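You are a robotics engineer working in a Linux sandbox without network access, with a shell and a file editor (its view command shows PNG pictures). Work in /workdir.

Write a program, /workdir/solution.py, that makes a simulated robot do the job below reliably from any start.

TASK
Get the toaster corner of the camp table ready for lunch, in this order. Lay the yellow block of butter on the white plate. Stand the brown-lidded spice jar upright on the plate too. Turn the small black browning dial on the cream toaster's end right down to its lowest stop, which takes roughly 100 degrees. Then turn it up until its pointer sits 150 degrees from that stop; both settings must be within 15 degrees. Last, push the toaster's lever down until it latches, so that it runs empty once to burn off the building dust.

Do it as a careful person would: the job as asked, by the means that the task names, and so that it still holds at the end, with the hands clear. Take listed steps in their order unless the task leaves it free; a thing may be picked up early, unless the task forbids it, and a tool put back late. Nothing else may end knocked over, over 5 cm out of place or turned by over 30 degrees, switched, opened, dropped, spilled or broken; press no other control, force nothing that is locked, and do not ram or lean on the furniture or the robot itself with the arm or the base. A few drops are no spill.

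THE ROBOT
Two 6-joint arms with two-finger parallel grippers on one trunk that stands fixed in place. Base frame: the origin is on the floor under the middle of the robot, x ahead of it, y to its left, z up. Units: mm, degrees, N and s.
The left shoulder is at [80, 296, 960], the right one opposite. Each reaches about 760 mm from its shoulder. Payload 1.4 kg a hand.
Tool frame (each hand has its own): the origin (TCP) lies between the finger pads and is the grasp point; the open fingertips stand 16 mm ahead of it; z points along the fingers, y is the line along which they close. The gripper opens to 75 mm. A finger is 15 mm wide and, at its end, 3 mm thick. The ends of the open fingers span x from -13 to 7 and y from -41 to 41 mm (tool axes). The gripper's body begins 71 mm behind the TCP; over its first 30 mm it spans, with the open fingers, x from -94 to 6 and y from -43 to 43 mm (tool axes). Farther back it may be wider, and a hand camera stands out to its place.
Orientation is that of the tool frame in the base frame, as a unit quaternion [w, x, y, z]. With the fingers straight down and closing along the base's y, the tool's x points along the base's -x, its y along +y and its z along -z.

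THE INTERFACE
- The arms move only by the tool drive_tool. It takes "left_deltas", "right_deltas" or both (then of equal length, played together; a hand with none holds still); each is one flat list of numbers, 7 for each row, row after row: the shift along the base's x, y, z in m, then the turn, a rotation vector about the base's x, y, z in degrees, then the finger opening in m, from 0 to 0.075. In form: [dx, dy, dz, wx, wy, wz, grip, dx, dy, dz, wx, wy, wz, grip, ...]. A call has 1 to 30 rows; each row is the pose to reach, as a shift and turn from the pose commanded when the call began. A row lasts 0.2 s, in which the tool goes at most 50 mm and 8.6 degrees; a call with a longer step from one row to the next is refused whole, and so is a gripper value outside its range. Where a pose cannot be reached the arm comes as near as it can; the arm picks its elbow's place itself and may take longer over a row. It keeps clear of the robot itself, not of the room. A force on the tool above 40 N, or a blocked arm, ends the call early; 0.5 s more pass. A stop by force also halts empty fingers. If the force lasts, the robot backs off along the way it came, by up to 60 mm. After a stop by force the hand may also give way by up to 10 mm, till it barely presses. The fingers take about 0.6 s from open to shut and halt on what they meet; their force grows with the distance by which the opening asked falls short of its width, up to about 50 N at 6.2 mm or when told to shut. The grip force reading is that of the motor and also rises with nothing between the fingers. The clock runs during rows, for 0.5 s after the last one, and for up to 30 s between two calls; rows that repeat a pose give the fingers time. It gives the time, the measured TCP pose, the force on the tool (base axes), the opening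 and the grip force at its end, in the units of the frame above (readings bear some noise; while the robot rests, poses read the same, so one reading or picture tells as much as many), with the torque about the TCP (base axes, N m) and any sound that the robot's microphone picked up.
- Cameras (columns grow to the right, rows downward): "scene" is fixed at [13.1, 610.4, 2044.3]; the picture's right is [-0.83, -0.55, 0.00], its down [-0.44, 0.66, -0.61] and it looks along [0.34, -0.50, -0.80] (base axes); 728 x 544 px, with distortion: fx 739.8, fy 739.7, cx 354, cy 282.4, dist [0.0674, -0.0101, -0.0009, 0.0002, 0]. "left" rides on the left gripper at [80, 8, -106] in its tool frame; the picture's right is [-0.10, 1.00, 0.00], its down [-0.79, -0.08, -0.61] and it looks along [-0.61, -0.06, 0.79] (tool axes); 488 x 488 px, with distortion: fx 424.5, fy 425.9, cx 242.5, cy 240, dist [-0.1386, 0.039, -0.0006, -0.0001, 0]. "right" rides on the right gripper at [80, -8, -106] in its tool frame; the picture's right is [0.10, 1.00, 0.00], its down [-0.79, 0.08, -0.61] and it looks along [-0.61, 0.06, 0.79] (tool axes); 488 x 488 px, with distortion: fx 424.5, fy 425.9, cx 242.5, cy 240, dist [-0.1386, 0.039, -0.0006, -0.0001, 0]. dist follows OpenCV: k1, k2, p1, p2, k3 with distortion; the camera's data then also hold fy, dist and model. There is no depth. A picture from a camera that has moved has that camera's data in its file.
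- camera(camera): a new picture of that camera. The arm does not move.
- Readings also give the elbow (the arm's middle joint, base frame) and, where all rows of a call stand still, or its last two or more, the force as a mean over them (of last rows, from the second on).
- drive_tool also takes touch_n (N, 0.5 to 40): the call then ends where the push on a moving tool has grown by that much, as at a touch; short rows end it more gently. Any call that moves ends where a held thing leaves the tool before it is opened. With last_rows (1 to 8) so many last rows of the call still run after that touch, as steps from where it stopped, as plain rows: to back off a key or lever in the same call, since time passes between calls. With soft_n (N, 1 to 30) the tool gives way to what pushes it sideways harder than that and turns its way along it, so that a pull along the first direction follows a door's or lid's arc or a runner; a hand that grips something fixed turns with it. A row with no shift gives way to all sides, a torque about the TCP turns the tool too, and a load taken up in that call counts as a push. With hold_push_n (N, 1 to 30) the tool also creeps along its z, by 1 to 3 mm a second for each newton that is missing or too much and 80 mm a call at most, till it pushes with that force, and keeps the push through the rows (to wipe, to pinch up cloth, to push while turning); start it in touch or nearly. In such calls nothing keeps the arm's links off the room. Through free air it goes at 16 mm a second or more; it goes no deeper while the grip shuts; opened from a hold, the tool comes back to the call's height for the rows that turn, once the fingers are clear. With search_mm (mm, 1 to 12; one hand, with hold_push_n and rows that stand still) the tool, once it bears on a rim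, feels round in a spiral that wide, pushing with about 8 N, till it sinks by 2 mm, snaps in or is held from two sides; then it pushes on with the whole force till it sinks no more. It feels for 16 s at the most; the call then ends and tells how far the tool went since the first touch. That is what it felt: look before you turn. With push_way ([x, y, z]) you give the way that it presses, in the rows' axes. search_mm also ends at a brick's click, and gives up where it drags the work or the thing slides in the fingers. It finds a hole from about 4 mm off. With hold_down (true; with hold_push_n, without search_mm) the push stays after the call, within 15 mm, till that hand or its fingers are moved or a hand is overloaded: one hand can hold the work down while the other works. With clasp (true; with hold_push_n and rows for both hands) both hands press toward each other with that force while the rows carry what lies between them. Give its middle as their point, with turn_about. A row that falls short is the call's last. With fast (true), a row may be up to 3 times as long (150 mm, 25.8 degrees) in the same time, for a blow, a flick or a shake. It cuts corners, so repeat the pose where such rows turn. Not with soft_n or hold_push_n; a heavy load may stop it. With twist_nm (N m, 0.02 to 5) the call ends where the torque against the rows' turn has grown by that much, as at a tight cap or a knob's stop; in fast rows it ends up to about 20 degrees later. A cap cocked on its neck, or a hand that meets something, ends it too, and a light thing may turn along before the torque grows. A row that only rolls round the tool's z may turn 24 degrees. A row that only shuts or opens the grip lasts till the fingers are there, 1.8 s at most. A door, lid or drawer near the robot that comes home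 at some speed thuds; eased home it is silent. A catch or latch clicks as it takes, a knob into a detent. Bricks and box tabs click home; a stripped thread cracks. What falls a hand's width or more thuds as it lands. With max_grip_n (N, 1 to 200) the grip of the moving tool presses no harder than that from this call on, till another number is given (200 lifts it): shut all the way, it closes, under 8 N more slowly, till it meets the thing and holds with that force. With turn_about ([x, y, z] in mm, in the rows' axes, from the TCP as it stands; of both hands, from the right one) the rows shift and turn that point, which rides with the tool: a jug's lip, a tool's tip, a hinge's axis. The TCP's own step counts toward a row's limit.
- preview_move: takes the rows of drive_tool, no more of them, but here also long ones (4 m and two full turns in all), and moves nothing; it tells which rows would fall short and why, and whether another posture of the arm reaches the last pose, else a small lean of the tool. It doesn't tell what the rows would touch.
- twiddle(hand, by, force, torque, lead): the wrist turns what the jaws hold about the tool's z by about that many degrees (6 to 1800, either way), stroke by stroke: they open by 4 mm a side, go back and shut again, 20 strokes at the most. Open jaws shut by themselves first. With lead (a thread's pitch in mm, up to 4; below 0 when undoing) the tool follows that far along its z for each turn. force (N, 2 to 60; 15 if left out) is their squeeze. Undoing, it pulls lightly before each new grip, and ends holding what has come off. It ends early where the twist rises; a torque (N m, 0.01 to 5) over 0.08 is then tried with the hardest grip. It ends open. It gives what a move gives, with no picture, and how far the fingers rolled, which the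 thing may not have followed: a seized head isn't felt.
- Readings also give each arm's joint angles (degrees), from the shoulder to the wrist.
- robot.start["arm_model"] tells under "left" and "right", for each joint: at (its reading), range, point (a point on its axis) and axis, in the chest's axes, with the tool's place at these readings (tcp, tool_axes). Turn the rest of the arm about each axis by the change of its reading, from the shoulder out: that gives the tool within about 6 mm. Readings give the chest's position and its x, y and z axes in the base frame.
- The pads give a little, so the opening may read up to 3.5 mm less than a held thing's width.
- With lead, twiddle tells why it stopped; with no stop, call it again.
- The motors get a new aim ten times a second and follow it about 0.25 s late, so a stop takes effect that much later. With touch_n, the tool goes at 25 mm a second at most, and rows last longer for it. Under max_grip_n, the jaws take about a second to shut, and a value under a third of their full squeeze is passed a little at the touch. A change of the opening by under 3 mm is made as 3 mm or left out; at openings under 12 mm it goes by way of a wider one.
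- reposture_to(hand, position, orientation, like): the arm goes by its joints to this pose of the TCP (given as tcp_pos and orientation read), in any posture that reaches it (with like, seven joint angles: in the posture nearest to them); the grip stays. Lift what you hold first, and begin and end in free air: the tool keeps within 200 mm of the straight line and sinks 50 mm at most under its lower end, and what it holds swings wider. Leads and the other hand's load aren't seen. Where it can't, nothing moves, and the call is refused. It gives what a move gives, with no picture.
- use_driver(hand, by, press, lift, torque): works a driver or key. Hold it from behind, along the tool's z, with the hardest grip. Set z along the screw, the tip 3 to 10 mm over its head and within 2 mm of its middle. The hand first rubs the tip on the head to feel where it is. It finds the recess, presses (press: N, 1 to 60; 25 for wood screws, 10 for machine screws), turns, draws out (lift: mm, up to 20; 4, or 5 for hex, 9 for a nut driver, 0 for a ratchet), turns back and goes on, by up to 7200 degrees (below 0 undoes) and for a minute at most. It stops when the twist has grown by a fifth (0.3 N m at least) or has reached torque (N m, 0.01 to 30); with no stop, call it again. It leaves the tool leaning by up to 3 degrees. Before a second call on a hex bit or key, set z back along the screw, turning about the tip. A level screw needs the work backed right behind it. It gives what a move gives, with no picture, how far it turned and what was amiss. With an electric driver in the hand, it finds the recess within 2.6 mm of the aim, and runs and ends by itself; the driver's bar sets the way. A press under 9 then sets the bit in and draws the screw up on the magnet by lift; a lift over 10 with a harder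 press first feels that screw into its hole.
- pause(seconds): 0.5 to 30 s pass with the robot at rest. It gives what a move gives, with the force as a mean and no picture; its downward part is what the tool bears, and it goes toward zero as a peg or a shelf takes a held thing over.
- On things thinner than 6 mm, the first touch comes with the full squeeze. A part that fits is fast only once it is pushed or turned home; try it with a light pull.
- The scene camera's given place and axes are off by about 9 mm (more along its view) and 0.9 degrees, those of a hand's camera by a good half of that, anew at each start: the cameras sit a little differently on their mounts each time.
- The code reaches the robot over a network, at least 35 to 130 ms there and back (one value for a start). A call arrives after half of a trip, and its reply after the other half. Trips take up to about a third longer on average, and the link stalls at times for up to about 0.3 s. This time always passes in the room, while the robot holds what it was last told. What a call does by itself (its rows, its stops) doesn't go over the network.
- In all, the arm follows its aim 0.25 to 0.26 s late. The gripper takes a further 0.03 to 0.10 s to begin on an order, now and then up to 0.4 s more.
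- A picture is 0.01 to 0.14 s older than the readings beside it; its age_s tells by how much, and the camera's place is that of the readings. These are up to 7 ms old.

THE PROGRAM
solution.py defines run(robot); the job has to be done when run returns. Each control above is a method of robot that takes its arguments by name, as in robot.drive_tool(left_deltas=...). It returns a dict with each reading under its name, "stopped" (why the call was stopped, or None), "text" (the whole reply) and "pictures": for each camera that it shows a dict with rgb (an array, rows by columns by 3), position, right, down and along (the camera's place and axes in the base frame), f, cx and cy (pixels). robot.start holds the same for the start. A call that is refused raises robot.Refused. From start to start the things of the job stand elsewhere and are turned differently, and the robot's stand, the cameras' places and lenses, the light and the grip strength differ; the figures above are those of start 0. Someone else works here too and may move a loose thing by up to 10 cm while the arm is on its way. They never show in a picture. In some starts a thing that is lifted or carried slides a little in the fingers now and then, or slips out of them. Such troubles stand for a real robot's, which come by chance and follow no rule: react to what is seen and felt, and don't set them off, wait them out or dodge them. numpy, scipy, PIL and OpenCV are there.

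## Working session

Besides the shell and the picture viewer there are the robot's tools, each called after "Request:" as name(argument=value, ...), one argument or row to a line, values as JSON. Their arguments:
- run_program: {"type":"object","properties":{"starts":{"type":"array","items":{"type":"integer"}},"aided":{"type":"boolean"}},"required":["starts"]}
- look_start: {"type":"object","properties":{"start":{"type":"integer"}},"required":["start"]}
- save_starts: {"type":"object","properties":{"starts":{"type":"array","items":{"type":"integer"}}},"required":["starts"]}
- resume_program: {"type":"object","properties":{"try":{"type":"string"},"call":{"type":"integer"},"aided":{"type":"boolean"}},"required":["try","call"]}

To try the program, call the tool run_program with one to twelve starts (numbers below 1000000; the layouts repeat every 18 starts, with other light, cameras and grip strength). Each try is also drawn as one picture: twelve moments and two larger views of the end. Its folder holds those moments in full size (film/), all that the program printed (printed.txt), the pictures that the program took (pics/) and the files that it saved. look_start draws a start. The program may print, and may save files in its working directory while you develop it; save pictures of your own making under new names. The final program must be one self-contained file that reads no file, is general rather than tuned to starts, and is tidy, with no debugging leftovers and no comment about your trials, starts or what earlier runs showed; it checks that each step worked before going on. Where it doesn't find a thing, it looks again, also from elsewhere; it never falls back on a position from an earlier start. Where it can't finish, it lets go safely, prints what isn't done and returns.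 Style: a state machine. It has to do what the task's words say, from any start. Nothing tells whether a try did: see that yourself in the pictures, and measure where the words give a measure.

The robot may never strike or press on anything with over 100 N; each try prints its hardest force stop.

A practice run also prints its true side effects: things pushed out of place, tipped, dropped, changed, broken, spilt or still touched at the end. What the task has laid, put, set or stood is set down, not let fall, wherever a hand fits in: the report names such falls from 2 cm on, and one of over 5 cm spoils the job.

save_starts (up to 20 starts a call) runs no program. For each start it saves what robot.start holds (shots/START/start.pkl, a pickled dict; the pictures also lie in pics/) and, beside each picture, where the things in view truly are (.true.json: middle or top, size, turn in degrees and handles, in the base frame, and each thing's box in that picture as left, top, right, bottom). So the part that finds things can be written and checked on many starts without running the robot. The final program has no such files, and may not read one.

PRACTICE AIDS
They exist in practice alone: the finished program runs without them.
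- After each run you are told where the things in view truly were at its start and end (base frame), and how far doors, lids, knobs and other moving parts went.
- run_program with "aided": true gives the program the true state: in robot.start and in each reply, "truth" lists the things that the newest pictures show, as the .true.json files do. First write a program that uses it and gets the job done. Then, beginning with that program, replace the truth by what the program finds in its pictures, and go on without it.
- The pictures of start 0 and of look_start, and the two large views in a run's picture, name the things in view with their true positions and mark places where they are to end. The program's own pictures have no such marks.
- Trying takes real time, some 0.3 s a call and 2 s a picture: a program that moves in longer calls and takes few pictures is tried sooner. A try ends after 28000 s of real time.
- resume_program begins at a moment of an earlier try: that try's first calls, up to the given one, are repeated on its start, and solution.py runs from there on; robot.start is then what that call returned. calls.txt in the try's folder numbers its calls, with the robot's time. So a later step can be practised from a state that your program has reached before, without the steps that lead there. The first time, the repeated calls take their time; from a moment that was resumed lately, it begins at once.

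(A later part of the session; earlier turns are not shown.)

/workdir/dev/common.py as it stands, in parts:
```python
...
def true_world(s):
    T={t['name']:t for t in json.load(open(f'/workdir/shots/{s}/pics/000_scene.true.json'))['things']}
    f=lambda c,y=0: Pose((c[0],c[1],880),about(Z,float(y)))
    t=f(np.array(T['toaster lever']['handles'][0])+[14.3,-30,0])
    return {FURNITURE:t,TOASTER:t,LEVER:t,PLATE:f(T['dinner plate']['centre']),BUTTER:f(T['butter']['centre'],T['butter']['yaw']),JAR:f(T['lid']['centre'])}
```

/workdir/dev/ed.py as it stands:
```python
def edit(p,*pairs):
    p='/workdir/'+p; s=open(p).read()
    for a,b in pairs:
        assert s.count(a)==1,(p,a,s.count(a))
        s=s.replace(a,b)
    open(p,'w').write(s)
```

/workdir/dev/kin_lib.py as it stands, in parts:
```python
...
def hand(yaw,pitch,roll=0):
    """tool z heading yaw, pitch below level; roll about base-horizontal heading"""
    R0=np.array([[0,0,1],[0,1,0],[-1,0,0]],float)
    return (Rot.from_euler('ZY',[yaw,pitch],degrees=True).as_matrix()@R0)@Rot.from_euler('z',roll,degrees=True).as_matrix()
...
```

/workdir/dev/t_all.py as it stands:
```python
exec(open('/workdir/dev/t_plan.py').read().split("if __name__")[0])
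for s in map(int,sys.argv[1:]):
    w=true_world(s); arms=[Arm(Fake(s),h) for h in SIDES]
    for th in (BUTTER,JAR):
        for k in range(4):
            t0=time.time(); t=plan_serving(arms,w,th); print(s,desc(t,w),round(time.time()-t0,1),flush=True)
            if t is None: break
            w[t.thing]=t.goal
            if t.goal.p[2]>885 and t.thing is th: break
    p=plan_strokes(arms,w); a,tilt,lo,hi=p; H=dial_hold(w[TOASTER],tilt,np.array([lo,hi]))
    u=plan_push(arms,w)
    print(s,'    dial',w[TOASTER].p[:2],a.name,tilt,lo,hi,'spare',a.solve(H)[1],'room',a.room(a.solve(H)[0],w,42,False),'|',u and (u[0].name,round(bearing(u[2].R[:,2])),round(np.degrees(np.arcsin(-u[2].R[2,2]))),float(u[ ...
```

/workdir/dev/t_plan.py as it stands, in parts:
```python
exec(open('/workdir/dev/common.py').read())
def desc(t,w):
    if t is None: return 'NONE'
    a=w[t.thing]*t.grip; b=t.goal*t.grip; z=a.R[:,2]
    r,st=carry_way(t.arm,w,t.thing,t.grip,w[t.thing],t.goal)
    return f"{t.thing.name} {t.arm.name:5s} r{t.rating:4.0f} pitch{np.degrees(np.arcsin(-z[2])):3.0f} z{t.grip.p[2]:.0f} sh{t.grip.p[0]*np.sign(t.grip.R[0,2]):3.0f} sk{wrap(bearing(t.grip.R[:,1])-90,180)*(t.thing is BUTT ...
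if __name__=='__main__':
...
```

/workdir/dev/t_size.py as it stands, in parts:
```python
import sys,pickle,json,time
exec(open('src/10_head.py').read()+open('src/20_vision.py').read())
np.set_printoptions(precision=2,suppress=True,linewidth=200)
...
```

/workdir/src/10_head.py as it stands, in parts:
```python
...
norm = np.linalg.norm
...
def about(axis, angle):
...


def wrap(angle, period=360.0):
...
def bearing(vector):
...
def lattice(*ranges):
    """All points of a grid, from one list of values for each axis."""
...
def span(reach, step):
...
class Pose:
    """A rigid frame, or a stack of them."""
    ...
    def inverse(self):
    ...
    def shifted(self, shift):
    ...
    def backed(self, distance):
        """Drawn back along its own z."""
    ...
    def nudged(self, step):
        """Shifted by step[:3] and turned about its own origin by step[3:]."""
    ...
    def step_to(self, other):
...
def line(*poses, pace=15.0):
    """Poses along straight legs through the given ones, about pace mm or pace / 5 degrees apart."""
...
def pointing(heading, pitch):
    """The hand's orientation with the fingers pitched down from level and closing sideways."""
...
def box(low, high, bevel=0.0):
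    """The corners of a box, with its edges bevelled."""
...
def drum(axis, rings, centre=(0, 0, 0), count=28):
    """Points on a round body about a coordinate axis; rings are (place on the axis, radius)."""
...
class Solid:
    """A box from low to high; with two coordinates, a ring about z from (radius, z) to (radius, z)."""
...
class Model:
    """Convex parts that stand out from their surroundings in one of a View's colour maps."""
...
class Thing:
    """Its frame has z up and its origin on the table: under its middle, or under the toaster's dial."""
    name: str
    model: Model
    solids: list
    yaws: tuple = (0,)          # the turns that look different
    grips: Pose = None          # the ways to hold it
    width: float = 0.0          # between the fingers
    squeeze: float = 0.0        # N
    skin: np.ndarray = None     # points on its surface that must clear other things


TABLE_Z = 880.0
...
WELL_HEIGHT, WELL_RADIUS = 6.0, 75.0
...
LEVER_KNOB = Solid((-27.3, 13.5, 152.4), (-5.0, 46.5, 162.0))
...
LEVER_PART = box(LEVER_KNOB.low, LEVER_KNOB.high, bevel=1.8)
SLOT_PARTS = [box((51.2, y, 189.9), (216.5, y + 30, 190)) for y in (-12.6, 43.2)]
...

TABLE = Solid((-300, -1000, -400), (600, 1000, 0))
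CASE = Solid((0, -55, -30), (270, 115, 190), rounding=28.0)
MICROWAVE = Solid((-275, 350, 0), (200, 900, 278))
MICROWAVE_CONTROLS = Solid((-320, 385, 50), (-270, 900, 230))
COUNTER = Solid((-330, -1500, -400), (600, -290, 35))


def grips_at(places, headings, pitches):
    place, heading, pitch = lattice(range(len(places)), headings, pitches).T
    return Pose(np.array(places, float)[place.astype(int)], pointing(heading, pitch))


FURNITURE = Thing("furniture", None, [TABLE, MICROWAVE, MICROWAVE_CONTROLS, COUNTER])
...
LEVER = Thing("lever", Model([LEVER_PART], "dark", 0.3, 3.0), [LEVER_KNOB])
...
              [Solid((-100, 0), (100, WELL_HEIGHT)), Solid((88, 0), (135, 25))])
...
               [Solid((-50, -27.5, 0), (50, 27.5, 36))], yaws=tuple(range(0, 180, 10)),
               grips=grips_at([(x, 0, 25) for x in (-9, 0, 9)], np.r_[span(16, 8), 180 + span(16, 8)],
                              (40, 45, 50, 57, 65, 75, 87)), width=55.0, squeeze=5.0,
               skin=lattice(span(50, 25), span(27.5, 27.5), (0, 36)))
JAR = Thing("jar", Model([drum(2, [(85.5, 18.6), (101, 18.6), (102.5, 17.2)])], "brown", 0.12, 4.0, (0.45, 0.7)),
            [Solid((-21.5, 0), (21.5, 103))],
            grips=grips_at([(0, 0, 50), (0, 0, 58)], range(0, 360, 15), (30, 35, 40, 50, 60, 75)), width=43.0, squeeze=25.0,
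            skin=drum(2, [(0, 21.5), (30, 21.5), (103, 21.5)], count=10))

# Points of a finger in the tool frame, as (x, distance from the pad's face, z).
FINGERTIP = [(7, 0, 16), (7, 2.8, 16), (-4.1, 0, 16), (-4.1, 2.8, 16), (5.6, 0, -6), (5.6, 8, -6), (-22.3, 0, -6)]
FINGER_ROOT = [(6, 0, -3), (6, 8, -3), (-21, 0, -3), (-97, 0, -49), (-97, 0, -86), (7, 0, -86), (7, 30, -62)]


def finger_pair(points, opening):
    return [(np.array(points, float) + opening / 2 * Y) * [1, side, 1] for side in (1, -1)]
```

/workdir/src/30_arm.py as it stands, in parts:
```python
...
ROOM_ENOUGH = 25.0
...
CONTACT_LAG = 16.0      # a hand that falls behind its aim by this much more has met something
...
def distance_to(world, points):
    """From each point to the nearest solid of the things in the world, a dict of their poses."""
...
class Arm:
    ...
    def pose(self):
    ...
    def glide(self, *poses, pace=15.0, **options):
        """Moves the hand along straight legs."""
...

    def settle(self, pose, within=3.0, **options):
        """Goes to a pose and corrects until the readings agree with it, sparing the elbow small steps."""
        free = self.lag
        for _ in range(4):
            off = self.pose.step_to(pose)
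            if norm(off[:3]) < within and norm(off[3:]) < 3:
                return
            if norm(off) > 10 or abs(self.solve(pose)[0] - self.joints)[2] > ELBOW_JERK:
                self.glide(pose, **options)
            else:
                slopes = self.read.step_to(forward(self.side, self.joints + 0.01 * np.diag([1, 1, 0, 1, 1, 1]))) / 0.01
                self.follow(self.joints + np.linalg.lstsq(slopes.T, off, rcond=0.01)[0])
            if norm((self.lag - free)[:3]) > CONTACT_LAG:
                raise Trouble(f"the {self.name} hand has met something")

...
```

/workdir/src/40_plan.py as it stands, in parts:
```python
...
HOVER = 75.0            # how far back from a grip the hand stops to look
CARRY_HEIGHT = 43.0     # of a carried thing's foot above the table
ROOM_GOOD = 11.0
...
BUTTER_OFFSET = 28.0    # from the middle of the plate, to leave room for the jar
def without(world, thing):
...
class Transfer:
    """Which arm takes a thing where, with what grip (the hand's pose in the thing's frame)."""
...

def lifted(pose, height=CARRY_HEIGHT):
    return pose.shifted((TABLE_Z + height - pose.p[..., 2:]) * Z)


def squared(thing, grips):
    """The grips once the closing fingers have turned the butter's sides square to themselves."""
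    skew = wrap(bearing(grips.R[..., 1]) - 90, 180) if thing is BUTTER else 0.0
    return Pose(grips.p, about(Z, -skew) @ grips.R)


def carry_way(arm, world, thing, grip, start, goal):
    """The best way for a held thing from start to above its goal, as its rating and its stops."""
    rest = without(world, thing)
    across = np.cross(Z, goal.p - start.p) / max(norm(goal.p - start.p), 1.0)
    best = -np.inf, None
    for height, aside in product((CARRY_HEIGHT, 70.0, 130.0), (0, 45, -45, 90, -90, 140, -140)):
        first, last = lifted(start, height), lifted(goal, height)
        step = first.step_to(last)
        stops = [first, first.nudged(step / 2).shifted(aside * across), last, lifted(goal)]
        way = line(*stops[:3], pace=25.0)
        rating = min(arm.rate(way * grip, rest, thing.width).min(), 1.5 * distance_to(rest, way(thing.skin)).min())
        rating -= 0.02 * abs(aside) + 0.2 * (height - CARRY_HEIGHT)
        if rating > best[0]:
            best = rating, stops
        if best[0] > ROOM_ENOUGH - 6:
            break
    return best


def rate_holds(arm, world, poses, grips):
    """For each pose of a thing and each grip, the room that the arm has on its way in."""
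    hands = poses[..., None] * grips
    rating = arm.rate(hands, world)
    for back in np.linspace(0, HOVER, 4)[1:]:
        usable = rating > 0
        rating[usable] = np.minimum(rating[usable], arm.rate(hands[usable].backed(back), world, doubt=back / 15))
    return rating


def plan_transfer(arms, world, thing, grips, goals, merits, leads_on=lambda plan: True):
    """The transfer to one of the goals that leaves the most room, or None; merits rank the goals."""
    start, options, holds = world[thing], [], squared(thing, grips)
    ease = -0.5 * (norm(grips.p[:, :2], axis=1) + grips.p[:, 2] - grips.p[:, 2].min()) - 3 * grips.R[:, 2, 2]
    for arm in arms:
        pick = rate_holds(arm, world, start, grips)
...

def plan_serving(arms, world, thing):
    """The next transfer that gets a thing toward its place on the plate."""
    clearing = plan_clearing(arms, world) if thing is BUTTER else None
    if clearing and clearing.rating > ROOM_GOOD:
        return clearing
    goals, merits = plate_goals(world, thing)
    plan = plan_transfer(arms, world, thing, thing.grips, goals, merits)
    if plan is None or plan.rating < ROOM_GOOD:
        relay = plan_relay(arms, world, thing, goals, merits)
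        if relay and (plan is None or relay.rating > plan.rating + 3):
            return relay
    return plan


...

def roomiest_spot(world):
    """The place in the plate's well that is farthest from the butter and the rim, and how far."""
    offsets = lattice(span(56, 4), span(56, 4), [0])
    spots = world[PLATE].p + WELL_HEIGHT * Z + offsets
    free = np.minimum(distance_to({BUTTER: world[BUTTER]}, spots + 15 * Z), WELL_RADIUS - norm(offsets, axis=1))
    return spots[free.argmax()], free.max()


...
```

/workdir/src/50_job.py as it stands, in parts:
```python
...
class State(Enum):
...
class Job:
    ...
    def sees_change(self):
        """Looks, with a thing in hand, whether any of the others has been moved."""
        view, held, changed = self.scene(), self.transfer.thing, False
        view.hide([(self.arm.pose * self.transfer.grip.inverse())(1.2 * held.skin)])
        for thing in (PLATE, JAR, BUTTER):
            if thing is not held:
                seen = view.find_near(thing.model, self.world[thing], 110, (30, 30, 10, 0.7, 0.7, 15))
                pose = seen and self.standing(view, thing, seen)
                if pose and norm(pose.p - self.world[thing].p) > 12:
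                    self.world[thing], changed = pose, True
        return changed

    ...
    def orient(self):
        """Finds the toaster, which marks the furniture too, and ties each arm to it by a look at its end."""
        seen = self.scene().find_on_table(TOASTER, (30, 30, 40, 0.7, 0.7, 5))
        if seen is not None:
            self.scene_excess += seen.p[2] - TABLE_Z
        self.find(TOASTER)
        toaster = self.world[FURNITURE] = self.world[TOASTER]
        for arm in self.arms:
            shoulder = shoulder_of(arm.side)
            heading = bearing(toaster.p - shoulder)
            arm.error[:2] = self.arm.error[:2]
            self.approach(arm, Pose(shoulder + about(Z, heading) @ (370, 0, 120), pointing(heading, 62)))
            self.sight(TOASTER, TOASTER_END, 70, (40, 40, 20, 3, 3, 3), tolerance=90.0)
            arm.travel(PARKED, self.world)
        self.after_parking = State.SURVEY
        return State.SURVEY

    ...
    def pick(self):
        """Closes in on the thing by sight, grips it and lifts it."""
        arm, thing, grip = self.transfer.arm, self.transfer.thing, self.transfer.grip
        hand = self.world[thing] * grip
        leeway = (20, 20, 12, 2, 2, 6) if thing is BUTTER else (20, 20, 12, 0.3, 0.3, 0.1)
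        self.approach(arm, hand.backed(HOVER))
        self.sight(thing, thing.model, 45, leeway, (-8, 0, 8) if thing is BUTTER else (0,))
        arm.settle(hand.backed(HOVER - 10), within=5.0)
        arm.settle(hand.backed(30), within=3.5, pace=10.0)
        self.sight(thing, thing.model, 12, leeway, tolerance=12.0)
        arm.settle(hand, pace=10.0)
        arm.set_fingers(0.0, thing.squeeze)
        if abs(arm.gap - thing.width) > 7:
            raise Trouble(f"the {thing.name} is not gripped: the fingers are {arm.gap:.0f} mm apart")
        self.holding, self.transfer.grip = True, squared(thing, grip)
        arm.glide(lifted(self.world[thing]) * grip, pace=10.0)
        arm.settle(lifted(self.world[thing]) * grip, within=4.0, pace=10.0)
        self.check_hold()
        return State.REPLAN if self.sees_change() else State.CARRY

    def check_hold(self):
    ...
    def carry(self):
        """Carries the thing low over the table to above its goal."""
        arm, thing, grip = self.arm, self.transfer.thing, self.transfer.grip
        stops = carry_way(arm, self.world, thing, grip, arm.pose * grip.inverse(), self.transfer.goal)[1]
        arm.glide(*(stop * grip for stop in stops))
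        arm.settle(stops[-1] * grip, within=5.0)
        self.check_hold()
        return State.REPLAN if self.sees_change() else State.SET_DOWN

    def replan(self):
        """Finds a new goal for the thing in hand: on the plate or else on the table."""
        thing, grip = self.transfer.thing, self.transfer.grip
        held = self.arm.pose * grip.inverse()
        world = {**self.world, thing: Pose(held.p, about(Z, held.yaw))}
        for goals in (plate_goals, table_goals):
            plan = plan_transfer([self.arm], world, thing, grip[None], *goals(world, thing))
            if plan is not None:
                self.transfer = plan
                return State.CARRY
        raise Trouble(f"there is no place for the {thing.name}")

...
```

View /tmp/o.png

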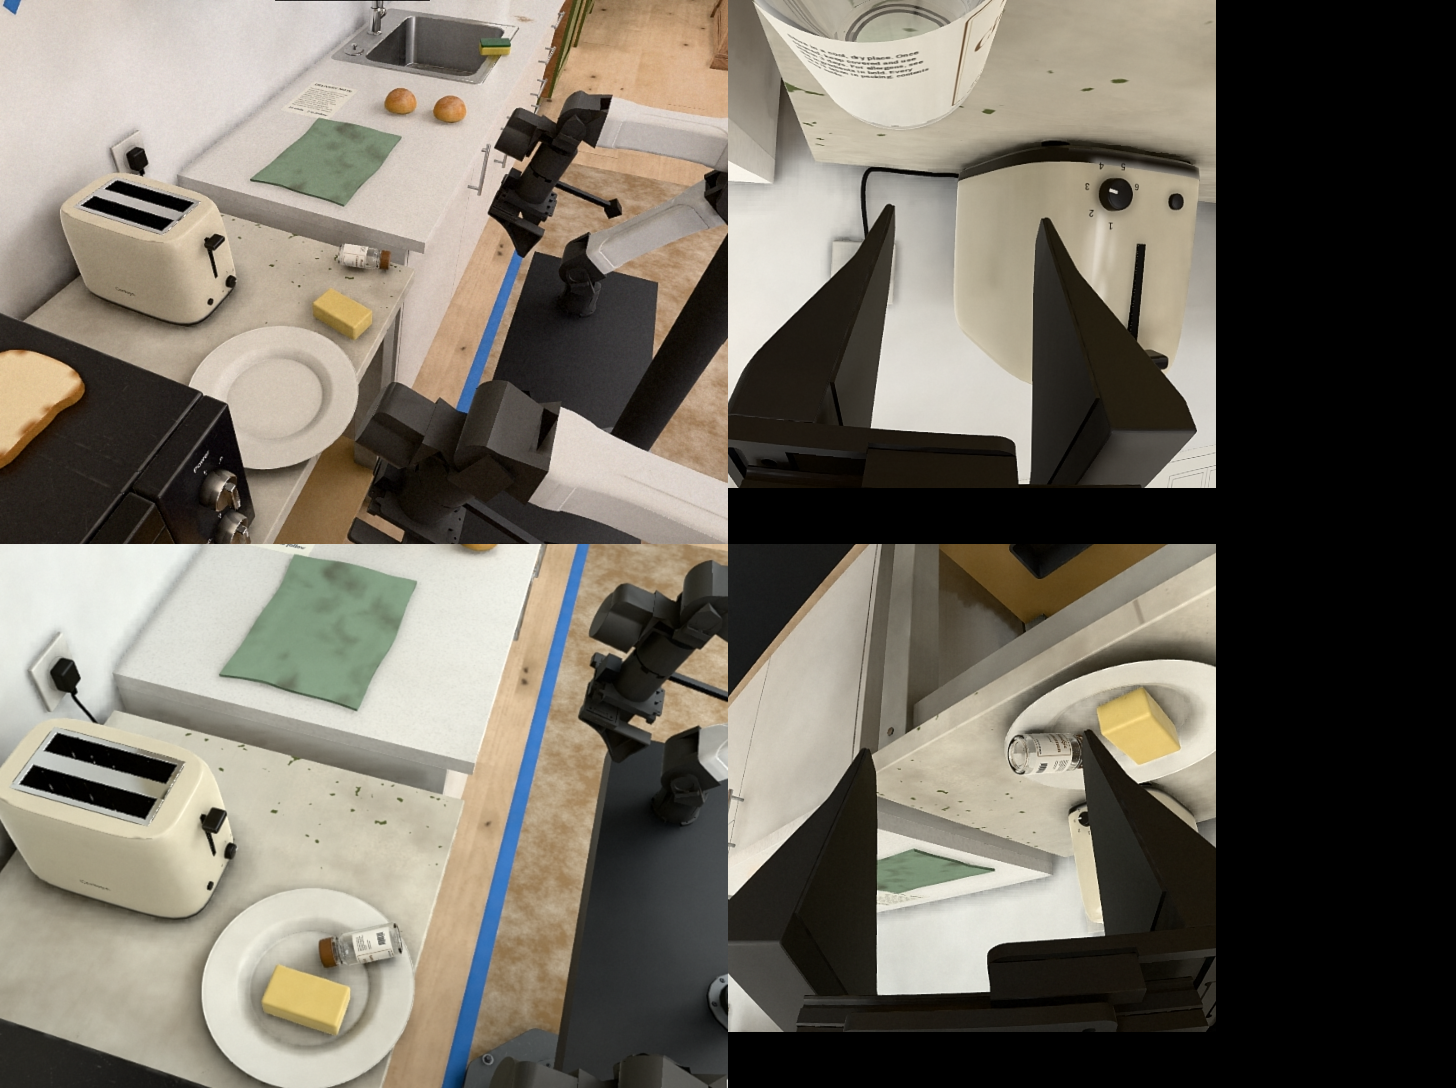

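```bash
cd /workdir; cat > /tmp/e.py <<'EOF'
exec(open('dev/ed.py').read())
s=open('src/10_head.py').read()
a=s.index('TABLE = Solid('); b=s.index('# Points of a finger in the tool frame')
s=s[:a]+'''CASE = Solid((0, -55, -30), (270, 115, 190), rounding=28.0)
MICROWAVE = Solid((-275, 350, 0), (200, 900, 278))
MICROWAVE_CONTROLS = Solid((-320, 385, 50), (-270, 900, 230))
COUNTER = Solid((-330, -1500, -400), (600, -290, 35))
TABLE_EDGE = -275.0     # from the toaster's end
LID = drum(2, [(85.5, 18.6), (101, 18.6), (102.5, 17.2)])
JAR_SKIN = drum(2, [(0, 21.5), (30, 21.5), (103, 21.5)], count=10)
LYING = Pose((-51.5, 0, 21.5), about(Y, 90.0))      # the jar's frame in that of the fallen jar


def grips_at(places, headings, pitches):
    place, heading, pitch = lattice(range(len(places)), headings, pitches).T
    return Pose(np.array(places, float)[place.astype(int)], pointing(heading, pitch))


TABLE = Thing("table", None, [Solid((-300, -1000, -400), (600, 1000, 0))])
FURNITURE = Thing("furniture", None, [MICROWAVE, MICROWAVE_CONTROLS, COUNTER])
TOASTER = Thing("toaster", Model(SLOT_PARTS + [LEVER_PART], "dark", 0.5, 5.0, (0.5, 0.5)), [CASE], yaws=(-6, 0, 6))
LEVER = Thing("lever", Model([LEVER_PART], "dark", 0.3, 3.0), [LEVER_KNOB])
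PLATE = Thing("plate", Model([drum(2, [(23, 134), (25, 134)], count=72)], "bright", 0.06, 6.0, (0.4, 0.4)),
              [Solid((-100, 0), (100, WELL_HEIGHT)), Solid((88, 0), (135, 25))])
BUTTER = Thing("butter", Model([box((-50, -27.5, 0), (50, 27.5, 36), bevel=2.2)], "yellow", 0.12, 5.0, (0.4, 0.4)),
               [Solid((-50, -27.5, 0), (50, 27.5, 36))], yaws=tuple(range(0, 180, 10)),
               grips=grips_at([(x, 0, 25) for x in (-9, 0, 9)], (-10, 0, 10, 170, 180, 190),
                              (40, 45, 50, 57, 65, 75, 87)),
               width=55.0, squeeze=5.0, skim=20.0, skin=lattice(span(50, 25), span(27.5, 27.5), (0, 36)))
JAR = Thing("jar", Model([LID], "brown", 0.12, 4.0, (0.45, 0.7)), [Solid((-21.5, 0), (21.5, 103))],
            grips=grips_at([(0, 0, 50), (0, 0, 58)], range(0, 360, 15), (30, 35, 40, 50, 60, 75)),
            width=43.0, squeeze=25.0, skim=5.0, skin=JAR_SKIN)
FALLEN_JAR = Thing("fallen jar", Model([LYING(LID)], "brown", 0.12, 4.0, (0.4, 0.5)),
                   [Solid((-51.5, -21.5, 0), (51.5, 21.5, 43), rounding=10.0)], yaws=tuple(range(0, 360, 10)),
                   grips=grips_at([(6, 0, 25)], (-20, -10, 0, 10, 20, 160, 170, 180, 190, 200),
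                                  (40, 45, 50, 55, 60, 70)),
                   width=43.0, squeeze=25.0, skim=20.0, skin=LYING(JAR_SKIN))

'''+s[b:]
s=s.replace('''    squeeze: float = 0.0        # N
''','''    squeeze: float = 0.0        # N
    skim: float = 0.0           # how high it is carried over the bare table
''')
open('src/10_head.py','w').write(s)

s=open('src/40_plan.py').read()
a=s.index('def lifted('); b=s.index('def roomiest_spot(')
s=s[:a]+'''def squared(thing, grips):
    """The grips once the closing fingers have turned a long thing square to themselves."""
    skew = 0.0 if thing is JAR else wrap(bearing(grips.R[..., 1]) - 90, 180)
    return Pose(grips.p, about(Z, -skew) @ grips.R)


def raised(thing, poses, height):
    """The poses with the thing's lowest point at this height above the table."""
    return poses.shifted((TABLE_Z + height - poses(thing.skin)[..., 2:].min(-2)) * Z)


def edge_risk(world, poses):
    """How much too near the table's front edge these places are for a thing that may topple."""
    return np.maximum(TABLE_EDGE + 150 - (world[TABLE].inverse() * poses).p[..., 0], 0)


def carry_way(arm, world, thing, grip, start, goal):
    """The best way for a held thing: its rating, a part that skims the table, and a raised part up to the goal."""
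    rest = without(world, thing)

    def rate(way):
        room = distance_to(without(rest, TABLE), way(thing.skin)).min(-1)
        return np.minimum(arm.rate(way * grip, rest, thing.width), 1.5 * room)

    across = np.cross(Z, goal.p - start.p) / max(norm(goal.p - start.p), 1.0)
    best = -np.inf, None, None
    for aside in (0, 45, -45, 90, -90, 140, -140):
        way = line(start, start, start.nudged(start.step_to(goal) / 2).shifted(aside * across), goal, pace=25.0)
        low = raised(thing, way, thing.skim)
        room = np.minimum.accumulate(rate(low))
        count = (room > np.clip(room[0] - 2, 0, ROOM_GOOD + 4)).sum()
        gate = max(count - 1, 0)
        for height in (thing.skim, CARRY_HEIGHT, 70.0, 130.0):
            high = raised(thing, way[gate:], height)
            rating = min(rate(high).min(), room[gate] if count else np.inf)
            rating -= 0.02 * abs(aside) + max(0.02 * height, 0.2 * (height - CARRY_HEIGHT))
            if thing is JAR and height > thing.skim:
                rating -= 0.06 * edge_risk(world, high[0])
            if rating > best[0]:
                best = rating, low[:count], high
            if rating > ROOM_GOOD:
                break
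        if best[0] > ROOM_ENOUGH - 4:
            break
    return best


def rate_holds(arm, world, poses, grips):
    """For each pose of a thing and each grip, the room that the arm has on its way in."""
    hands = poses[..., None] * grips
    rating = arm.rate(hands, world)
    for back in np.linspace(0, HOVER, 4)[1:]:
        usable = rating > 0
        rating[usable] = np.minimum(rating[usable], arm.rate(hands[usable].backed(back), world, doubt=back / 15))
    return rating


def plan_transfer(arms, world, thing, all_grips, goals, merits, leads_on=lambda plan: True):
    """The transfer to one of the goals that leaves the most room, or None; merits rank the goals."""
    start, options = world[thing], []
    merits = merits - 0.03 * norm(start.step_to(goals)[:, 3:], axis=1)
    for arm in arms:
        pick = rate_holds(arm, world, start, all_grips)
        grips, pick = all_grips[pick > 0], pick[pick > 0]
        if len(pick):
            holds = squared(thing, grips)
            place = rate_holds(arm, without(world, thing), goals, holds)
            rating = np.minimum(pick, place)
            strays = norm(grips.p - thing.grips.p.min(0) * Z, axis=1) + 0.4 * norm(grips.step_to(holds), axis=1)
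            bonus = 0.1 * (pick + place) - 0.5 * strays - 3 * grips.R[:, 2, 2] + merits[:, None]
            for k, g in enumerate(np.where(rating > 0, rating + bonus, -np.inf).argmax(1)):
                if rating[k, g] > 0:
                    options.append((Transfer(arm, thing, grips[g], goals[k], rating[k, g]), bonus[k, g]))
    best, best_score = None, -np.inf
    for plan, bonus in sorted(options, key=lambda option: -option[0].rating - option[1])[:30]:
        if plan.rating + bonus > best_score:
            hold = squared(thing, plan.grip)
            carry = carry_way(plan.arm, world, thing, hold, start * plan.grip * hold.inverse(), plan.goal)[0]
            plan.rating = min(plan.rating, carry + 4)
            if plan.rating > 0 and plan.rating + bonus > best_score and leads_on(plan):
                best, best_score = plan, plan.rating + bonus
    return best


def table_goals(world, thing, posture=Pose()):
    """Free poses for a thing on the table, and their merits."""
    x, y, yaw = lattice((-225, -180, -135, -90), range(-190, 111, 50), range(0, 360, 20)).T
    spots = world[TABLE] * Pose(np.c_[x, y, 0 * x], about(Z, yaw)) * posture
    outlines = spots(thing.skin) * [1, 1, 0] + (TABLE_Z + 24) * Z
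    spots = spots[distance_to(without(world, thing), outlines).min(-1) > 20]
    ways = norm(spots.p - world[thing].p, axis=1) + 2 * norm(spots.p - world[PLATE].p, axis=1)
    return spots, -0.015 * ways - (0.0 if thing is BUTTER else 0.06) * edge_risk(world, spots)


def proper_goals(world, thing):
    """Poses where a thing belongs, and their merits: in the plate's well, or for the fallen jar upright."""
    well = world[PLATE].p + WELL_HEIGHT * Z
    if thing is FALLEN_JAR:
        return table_goals(world, thing, LYING.inverse())
    if thing is JAR:
        return Pose(roomiest_spot(world)[0], about(Z, np.arange(0, 360, 15))), np.zeros(24)
    yaw, side = lattice(range(0, 360, 10), (-1, 1)).T
    turns = about(Z, yaw)
    away = side[:, None] * turns[..., 1]
    to_jar = world[JAR].p - well
    return Pose(well + BUTTER_OFFSET * away, turns), -4 * away @ to_jar / max(norm(to_jar), 1.0)


def plan_relay(arms, world, thing, goals, merits):
    """A transfer to a free spot on the table from where the thing goes on to the goals more easily."""
    rest, grips = without(world, thing), thing.grips
    spots, nearness = table_goals(world, thing)
    places = np.array([rate_holds(arm, rest, goals, squared(thing, grips)) for arm in arms])
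    onward = np.max([np.minimum(rate_holds(arm, rest, spots, grips), place.max(0)).max(1)
                     for arm, place in zip(arms, places)], axis=0)
    good, open_goals = onward > ROOM_GOOD, places.max((0, 2)) > ROOM_GOOD
    if not good.any():
        return None

    def leads_on(plan):
        second = plan_transfer(arms, {**world, thing: plan.goal}, thing, grips, goals[open_goals], merits[open_goals])
        return second is not None and second.rating > ROOM_GOOD

    return plan_transfer(arms, world, thing, grips, spots[good], (0.7 * onward + nearness)[good], leads_on)


def plan_clearing(arms, world):
    """A transfer that takes the jar out of the way to the butter, or None if it is not in the way."""
    def access(world):
        return max(rate_holds(arm, world, world[BUTTER], BUTTER.grips).max() for arm in arms)

    now = access(world)
    if now > ROOM_GOOD or access(without(world, JAR)) < now + 4:
        return None
    spots, nearness = table_goals(world, JAR)
    gains = {place: access({**world, JAR: Pose(place)}) - now for place in set(map(tuple, spots.p))}
    gain = np.array([gains[tuple(place)] for place in spots.p])
    return plan_transfer(arms, world, JAR, JAR.grips, spots[gain > 3], (gain + nearness)[gain > 3])


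def plan_next(arms, world, thing):
    """The next transfer that gets a thing toward where it belongs, or None."""
    clearing = plan_clearing(arms, world) if thing is BUTTER else None
    if clearing and clearing.rating > ROOM_GOOD:
        return clearing
    goals, merits = proper_goals(world, thing)
    plan = plan_transfer(arms, world, thing, thing.grips, goals, merits)
    if plan is None or plan.rating < ROOM_GOOD:
        relay = plan_relay(arms, world, thing, goals, merits)
        if relay and (plan is None or relay.rating > plan.rating + 3):
            return relay
    return plan


'''+s[b:]
s=s.replace("CARRY_HEIGHT = 43.0     # of a carried thing's foot above the table","CARRY_HEIGHT = 42.0     # of a thing's foot above the table, to cross the plate's rim")
open('src/40_plan.py','w').write(s)

edit('src/50_job.py',
("self.world[FURNITURE] = self.world[TOASTER]","self.world[TABLE] = self.world[FURNITURE] = self.world[TOASTER]"),
("plan_serving(","plan_next("),
("(plate_goals, table_goals)","(proper_goals, table_goals)"),
("""        self.holding, self.transfer.grip = True, squared(thing, grip)
        arm.glide(lifted(self.world[thing]) * grip, pace=10.0)
        arm.settle(lifted(self.world[thing]) * grip, within=4.0, pace=10.0)
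        self.check_hold()
        return State.REPLAN if self.sees_change() else State.CARRY
""","""        self.holding, self.transfer.grip = True, squared(thing, grip).shifted((arm.pose.p - hand.p) * Z)
        arm.glide(arm.pose.shifted(thing.skim * Z), pace=2.0)
        self.check_hold()
        return State.REPLAN if self.sees_change() else State.CARRY
"""),
("""        \"\"\"Carries the thing low over the table to above its goal.\"\"\"
        arm, thing, grip = self.arm, self.transfer.thing, self.transfer.grip
        stops = carry_way(arm, self.world, thing, grip, arm.pose * grip.inverse(), self.transfer.goal)[1]
        arm.glide(*(stop * grip for stop in stops))
        arm.settle(stops[-1] * grip, within=5.0)
        self.check_hold()
        return State.REPLAN if self.sees_change() else State.SET_DOWN
""","""        \"\"\"Carries the thing to just above its goal, keeping it low so that a slip does little harm.\"\"\"
        arm, thing, grip, goal = self.arm, self.transfer.thing, self.transfer.grip, self.transfer.goal
        _, low, high = carry_way(arm, self.world, thing, grip, arm.pose * grip.inverse(), goal)
        if len(low.p) > 1:
            arm.glide(*low[1:] * grip)
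            self.check_hold()
            if self.sees_change():
                return State.REPLAN
        gap = arm.gap
        arm.settle(high[0] * grip, within=4.0, pace=10.0, most_lag=np.inf)
        self.check_hold()
        if arm.gap < gap - 2.5:
            print(f"the {thing.name} has slid in the fingers and is taken anew")
            self.transfer.goal = raised(thing, high[0], 0.0)
            return State.SET_DOWN
        arm.glide(*high[1:] * grip, goal.shifted(min(thing.skim + 10, 20) * Z) * grip)
        self.check_hold()
        return State.REPLAN if self.sees_change() else State.SET_DOWN
"""),
("""        held = self.arm.pose * grip.inverse()
        world = {**self.world, thing: Pose(held.p, about(Z, held.yaw))}
""","""        world = {**self.world, thing: raised(thing, self.arm.pose * grip.inverse(), CARRY_HEIGHT)}
"""),
("""        for thing in (PLATE, JAR, BUTTER):
            if thing is not held:
""","""        for thing in (PLATE, JAR, BUTTER):
            if thing is not held and thing in self.world:
"""),
)
edit('src/30_arm.py',
("def settle(self, pose, within=3.0, **options):","def settle(self, pose, within=3.0, most_lag=CONTACT_LAG, **options):"),
("[:3]) > CONTACT_LAG:","[:3]) > most_lag:"))
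edit('dev/common.py',("{FURNITURE:t,","{TABLE:t,FURNITURE:t,"))
EOF
python3 /tmp/e.py; sed -i 's/plan_serving/plan_next/' dev/t_all.py dev/t_plan.py
python3 - <<'EOF'
s=open('/workdir/dev/t_plan.py').read()
s=s.replace("r,st=carry_way(t.arm,w,t.thing,t.grip,w[t.thing],t.goal)","hold=squared(t.thing,t.grip); r,lo,hi=carry_way(t.arm,w,t.thing,hold,a*hold.inverse(),t.goal); b=t.goal*hold")
s=s.replace("h{st[0].p[2]-880:.0f} as{norm(st[1].p-(st[0].p+st[2].p)/2):.0f}","low{len(lo.p)} high{len(hi.p)} h{hi[0](t.thing.skin)[:,2].min()-880:.0f} gate{hi.p[0,0]-w[TABLE].p[0]+275:.0f}")
s=s.replace("*(t.thing is BUTTER)","*(t.thing is not JAR)").replace("if t.goal.p[2]>885 else","if norm(t.goal.p-w[PLATE].p)<100 else")
open('/workdir/dev/t_plan.py','w').write(s)
EOF
(python3 dev/t_all.py 0 1 2 3 4 5 6 7 8 > /tmp/a.txt & python3 dev/t_all.py 9 10 11 12 13 14 15 16 17 > /tmp/b.txt; wait; cat /tmp/a.txt /tmp/b.txt | grep -v dial)
```

```text
0 butter left  r  20 pitch 50 z25 sh -0 sk  0 head   11->   10 sp  27, 175 at[-4.9 27.6] way 19 low4 high10 h42 gate123 0.4
0 jar right r  25 pitch 35 z58 sh  0 sk  0 head   30->   75 sp 139,  56 at[  8. -36.] way 23 low9 high7 h42 gate125 0.2
1 butter right r   5 pitch 50 z25 sh  9 sk-10 head   41->    0 sp  81,  21 at('TABLE', array([576.3, -20. ])) way  2 low1 high13 h42 gate154 35.7
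1 butter left  r  13 pitch 45 z25 sh -0 sk  0 head   -0->   -0 sp  23, 184 at[ 0. 28.] way 14 low2 high12 h42 gate164 0.4
1 jar right r  25 pitch 35 z58 sh  0 sk  0 head   60->   60 sp 163,  65 at[-12. -36.] way 21 low7 high7 h42 gate162 0.4
2 butter right r  19 pitch 57 z25 sh -0 sk  0 head   54->   20 sp 104,  54 at('TABLE', array([486.3,  30. ])) way 25 low9 high1 h20 gate95 4.6
2 butter left  r  21 pitch 50 z25 sh -0 sk  0 head   20->   20 sp  69, 160 at[-9.6 26.3] way 24 low1 high11 h42 gate95 0.4
2 jar left  r  19 pitch 40 z50 sh  0 sk -0 head  -30->  -30 sp  57, 162 at[ 20. -32.] way 21 low11 high7 h42 gate142 0.3
3 butter left  r  17 pitch 50 z25 sh -0 sk 10 head  -68->  -60 sp  21, 101 at('TABLE', array([491.3,  30. ])) way 13 low5 high1 h20 gate50 5.3
3 butter left  r  21 pitch 50 z25 sh -0 sk  0 head  -60->  -20 sp 101, 107 at[ 9.6 26.3] way 24 low1 high11 h42 gate50 0.3
3 jar left  r  25 pitch 35 z58 sh  0 sk -0 head  -30->   45 sp  54,  89 at[-20. -32.] way 21 low11 high7 h42 gate144 0.3
4 butter left  r  21 pitch 50 z25 sh  0 sk  0 head  -13->  -10 sp 102, 153 at[ 4.9 27.6] way 24 low3 high11 h42 gate61 0.4
4 jar right r  25 pitch 35 z58 sh  0 sk  0 head   60->   45 sp 108,  50 at[ -8. -36.] way 23 low4 high8 h42 gate140 0.3
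5 butter left  r  21 pitch 50 z25 sh  0 sk  0 head  -56->  -20 sp  69, 173 at[ 9.6 26.3] way 24 low2 high12 h42 gate97 0.4
5 jar right r  25 pitch 35 z58 sh  0 sk  0 head   30->   45 sp 101, 127 at[-20. -32.] way 22 low9 high7 h42 gate123 0.3
6 butter right r  17 pitch 65 z25 sh  0 sk  0 head   67->   20 sp  67,  37 at('TABLE', array([531.3, -70. ])) way 25 low11 high1 h20 gate140 3.5
6 butter right r  21 pitch 50 z25 sh  0 sk  0 head   20->   40 sp 101,  38 at[-18.   21.4] way 24 low1 high11 h42 gate140 0.3
6 jar right r  19 pitch 40 z50 sh  0 sk  0 head    0->    0 sp 181,  35 at[ 24. -28.] way 18 low9 high7 h42 gate192 0.3
7 butter right r  21 pitch 45 z25 sh -0 sk  0 head  -12->  -20 sp  92, 104 at('TABLE', array([491.3, -70. ])) way 25 low5 high1 h20 gate50 3.7
7 butter left  r  21 pitch 50 z25 sh -0 sk  0 head  -20->  -20 sp  53,  82 at[ 9.6 26.3] way 23 low1 high11 h42 gate50 0.3
7 jar right r  25 pitch 35 z58 sh  0 sk  0 head    0->   45 sp 137,  61 at[-20. -32.] way 22 low10 high8 h42 gate206 0.3
8 butter left  r  21 pitch 50 z25 sh -0 sk  0 head   27->   20 sp  43, 160 at[-9.6 26.3] way 24 low2 high12 h42 gate83 0.3
8 jar left  r  19 pitch 40 z50 sh  0 sk -0 head  -30->  -30 sp  75, 162 at[ 20. -32.] way 21 low9 high7 h42 gate141 0.2
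9 butter right r  21 pitch 50 z25 sh  0 sk  0 head   36->   40 sp 122,  35 at[-18.   21.4] way 21 low5 high11 h42 gate46 0.4
9 jar right r  19 pitch 40 z50 sh  0 sk  0 head    0->    0 sp 160,  31 at[ 24. -28.] way 15 low8 high8 h42 gate142 0.3
10 butter left  r  21 pitch 50 z25 sh  0 sk  0 head  -14->  -10 sp  84, 177 at[ 4.9 27.6] way 23 low2 high10 h42 gate58 0.5
10 jar right r  25 pitch 35 z58 sh  0 sk  0 head   15->   45 sp 176, 103 at[ -8. -36.] way 21 low9 high7 h42 gate108 0.2
11 butter right r  13 pitch 65 z25 sh  0 sk  0 head  -29->  -20 sp  30,  57 at('TABLE', array([441.3, -20. ])) way  9 low1 high7 h42 gate147 2.9
11 butter left  r  21 pitch 50 z25 sh  0 sk  0 head  -20->  -20 sp 118, 158 at[ 9.6 26.3] way 24 low1 high11 h42 gate50 0.6
11 jar right r  25 pitch 35 z58 sh  0 sk  0 head   30->   45 sp 131,  81 at[-20. -32.] way 22 low8 high8 h42 gate154 0.4
12 butter left  r  19 pitch 57 z25 sh  0 sk  0 head  -78->  -20 sp  74,  78 at[ 9.6 26.3] way 24 low2 high12 h42 gate28 0.3
12 jar left  r  25 pitch 35 z58 sh  0 sk -0 head  -30->   45 sp  54,  89 at[-20. -32.] way 21 low11 high7 h42 gate147 0.3
13 butter left  r  21 pitch 50 z25 sh -0 sk  0 head  -58->  -10 sp 121, 147 at[ 4.9 27.6] way 24 low2 high12 h42 gate21 0.4
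13 jar right r  25 pitch 30 z58 sh  0 sk  0 head   45->   45 sp  93,  35 at[ -8. -36.] way 21 low4 high8 h42 gate122 0.3
14 butter left  r  15 pitch 45 z25 sh -9 sk  0 head  -13->  -10 sp 143, 122 at[ 4.9 27.6] way 24 low2 high12 h42 gate122 0.4
14 jar right r  25 pitch 35 z58 sh  0 sk  0 head   45->   45 sp 182,  64 at[ -8. -36.] way 22 low7 high7 h42 gate151 0.3
15 butter left  r  21 pitch 50 z25 sh  0 sk  0 head  -81->  -20 sp  84, 138 at[ 9.6 26.3] way 24 low3 high13 h42 gate25 0.4
15 jar right r  25 pitch 35 z58 sh  0 sk  0 head   45->   45 sp 149,  91 at[-20. -32.] way 22 low4 high8 h42 gate129 0.2
16 butter left  r  17 pitch 50 z25 sh -0 sk 10 head  -75->  -20 sp  28, 145 at[ 9.6 26.3] way 16 low2 high16 h42 gate80 0.4
16 jar right r  25 pitch 35 z58 sh  0 sk  0 head   45->   45 sp 153, 103 at[-20. -32.] way 21 low8 high8 h42 gate117 0.2
17 jar right r  25 pitch 35 z58 sh  0 sk  0 head    0->    0 sp 145, 120 at('TABLE', array([ 576.3, -120. ])) way 25 low9 high1 h5 gate185 2.8
17 butter right r  21 pitch 45 z25 sh -0 sk  0 head   41->   20 sp  75,  70 at('TABLE', array([531.3,  30. ])) way 25 low7 high1 h20 gate140 6.2
17 butter left  r  21 pitch 50 z25 sh -0 sk  0 head   20->   20 sp  38, 160 at[-9.6 26.3] way 20 low1 high11 h42 gate140 0.4
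17 jar left  r  18 pitch 35 z58 sh  0 sk -0 head  -45->  -30 sp  18, 178 at[ 20. -32.] way 15 low9 high7 h42 gate159 0.2
```

```bash
cd /workdir; ls; wc -l src/*; cat dev/build.sh; ls runs | tail -20
```

```text
dev
pics
runs
shots
solution.py
src
start0
  225 src/10_head.py
  173 src/20_vision.py
  253 src/30_arm.py
  223 src/40_plan.py
  421 src/50_job.py
 1295 total
#!/bin/sh
cd /workdir; cat src/*.py $@ > solution.py; python3 -c "import ast;ast.parse(open('solution.py').read())"
010_start9
011_start9
012_start9
013_start4
013_start7
014_start0
014_start1
014_start2
014_start7
015_start0
016_start1
016_start11
016_start2
016_start6
017_start11
017_start17
017_start5
017_start8
018_start10
018_start5
```

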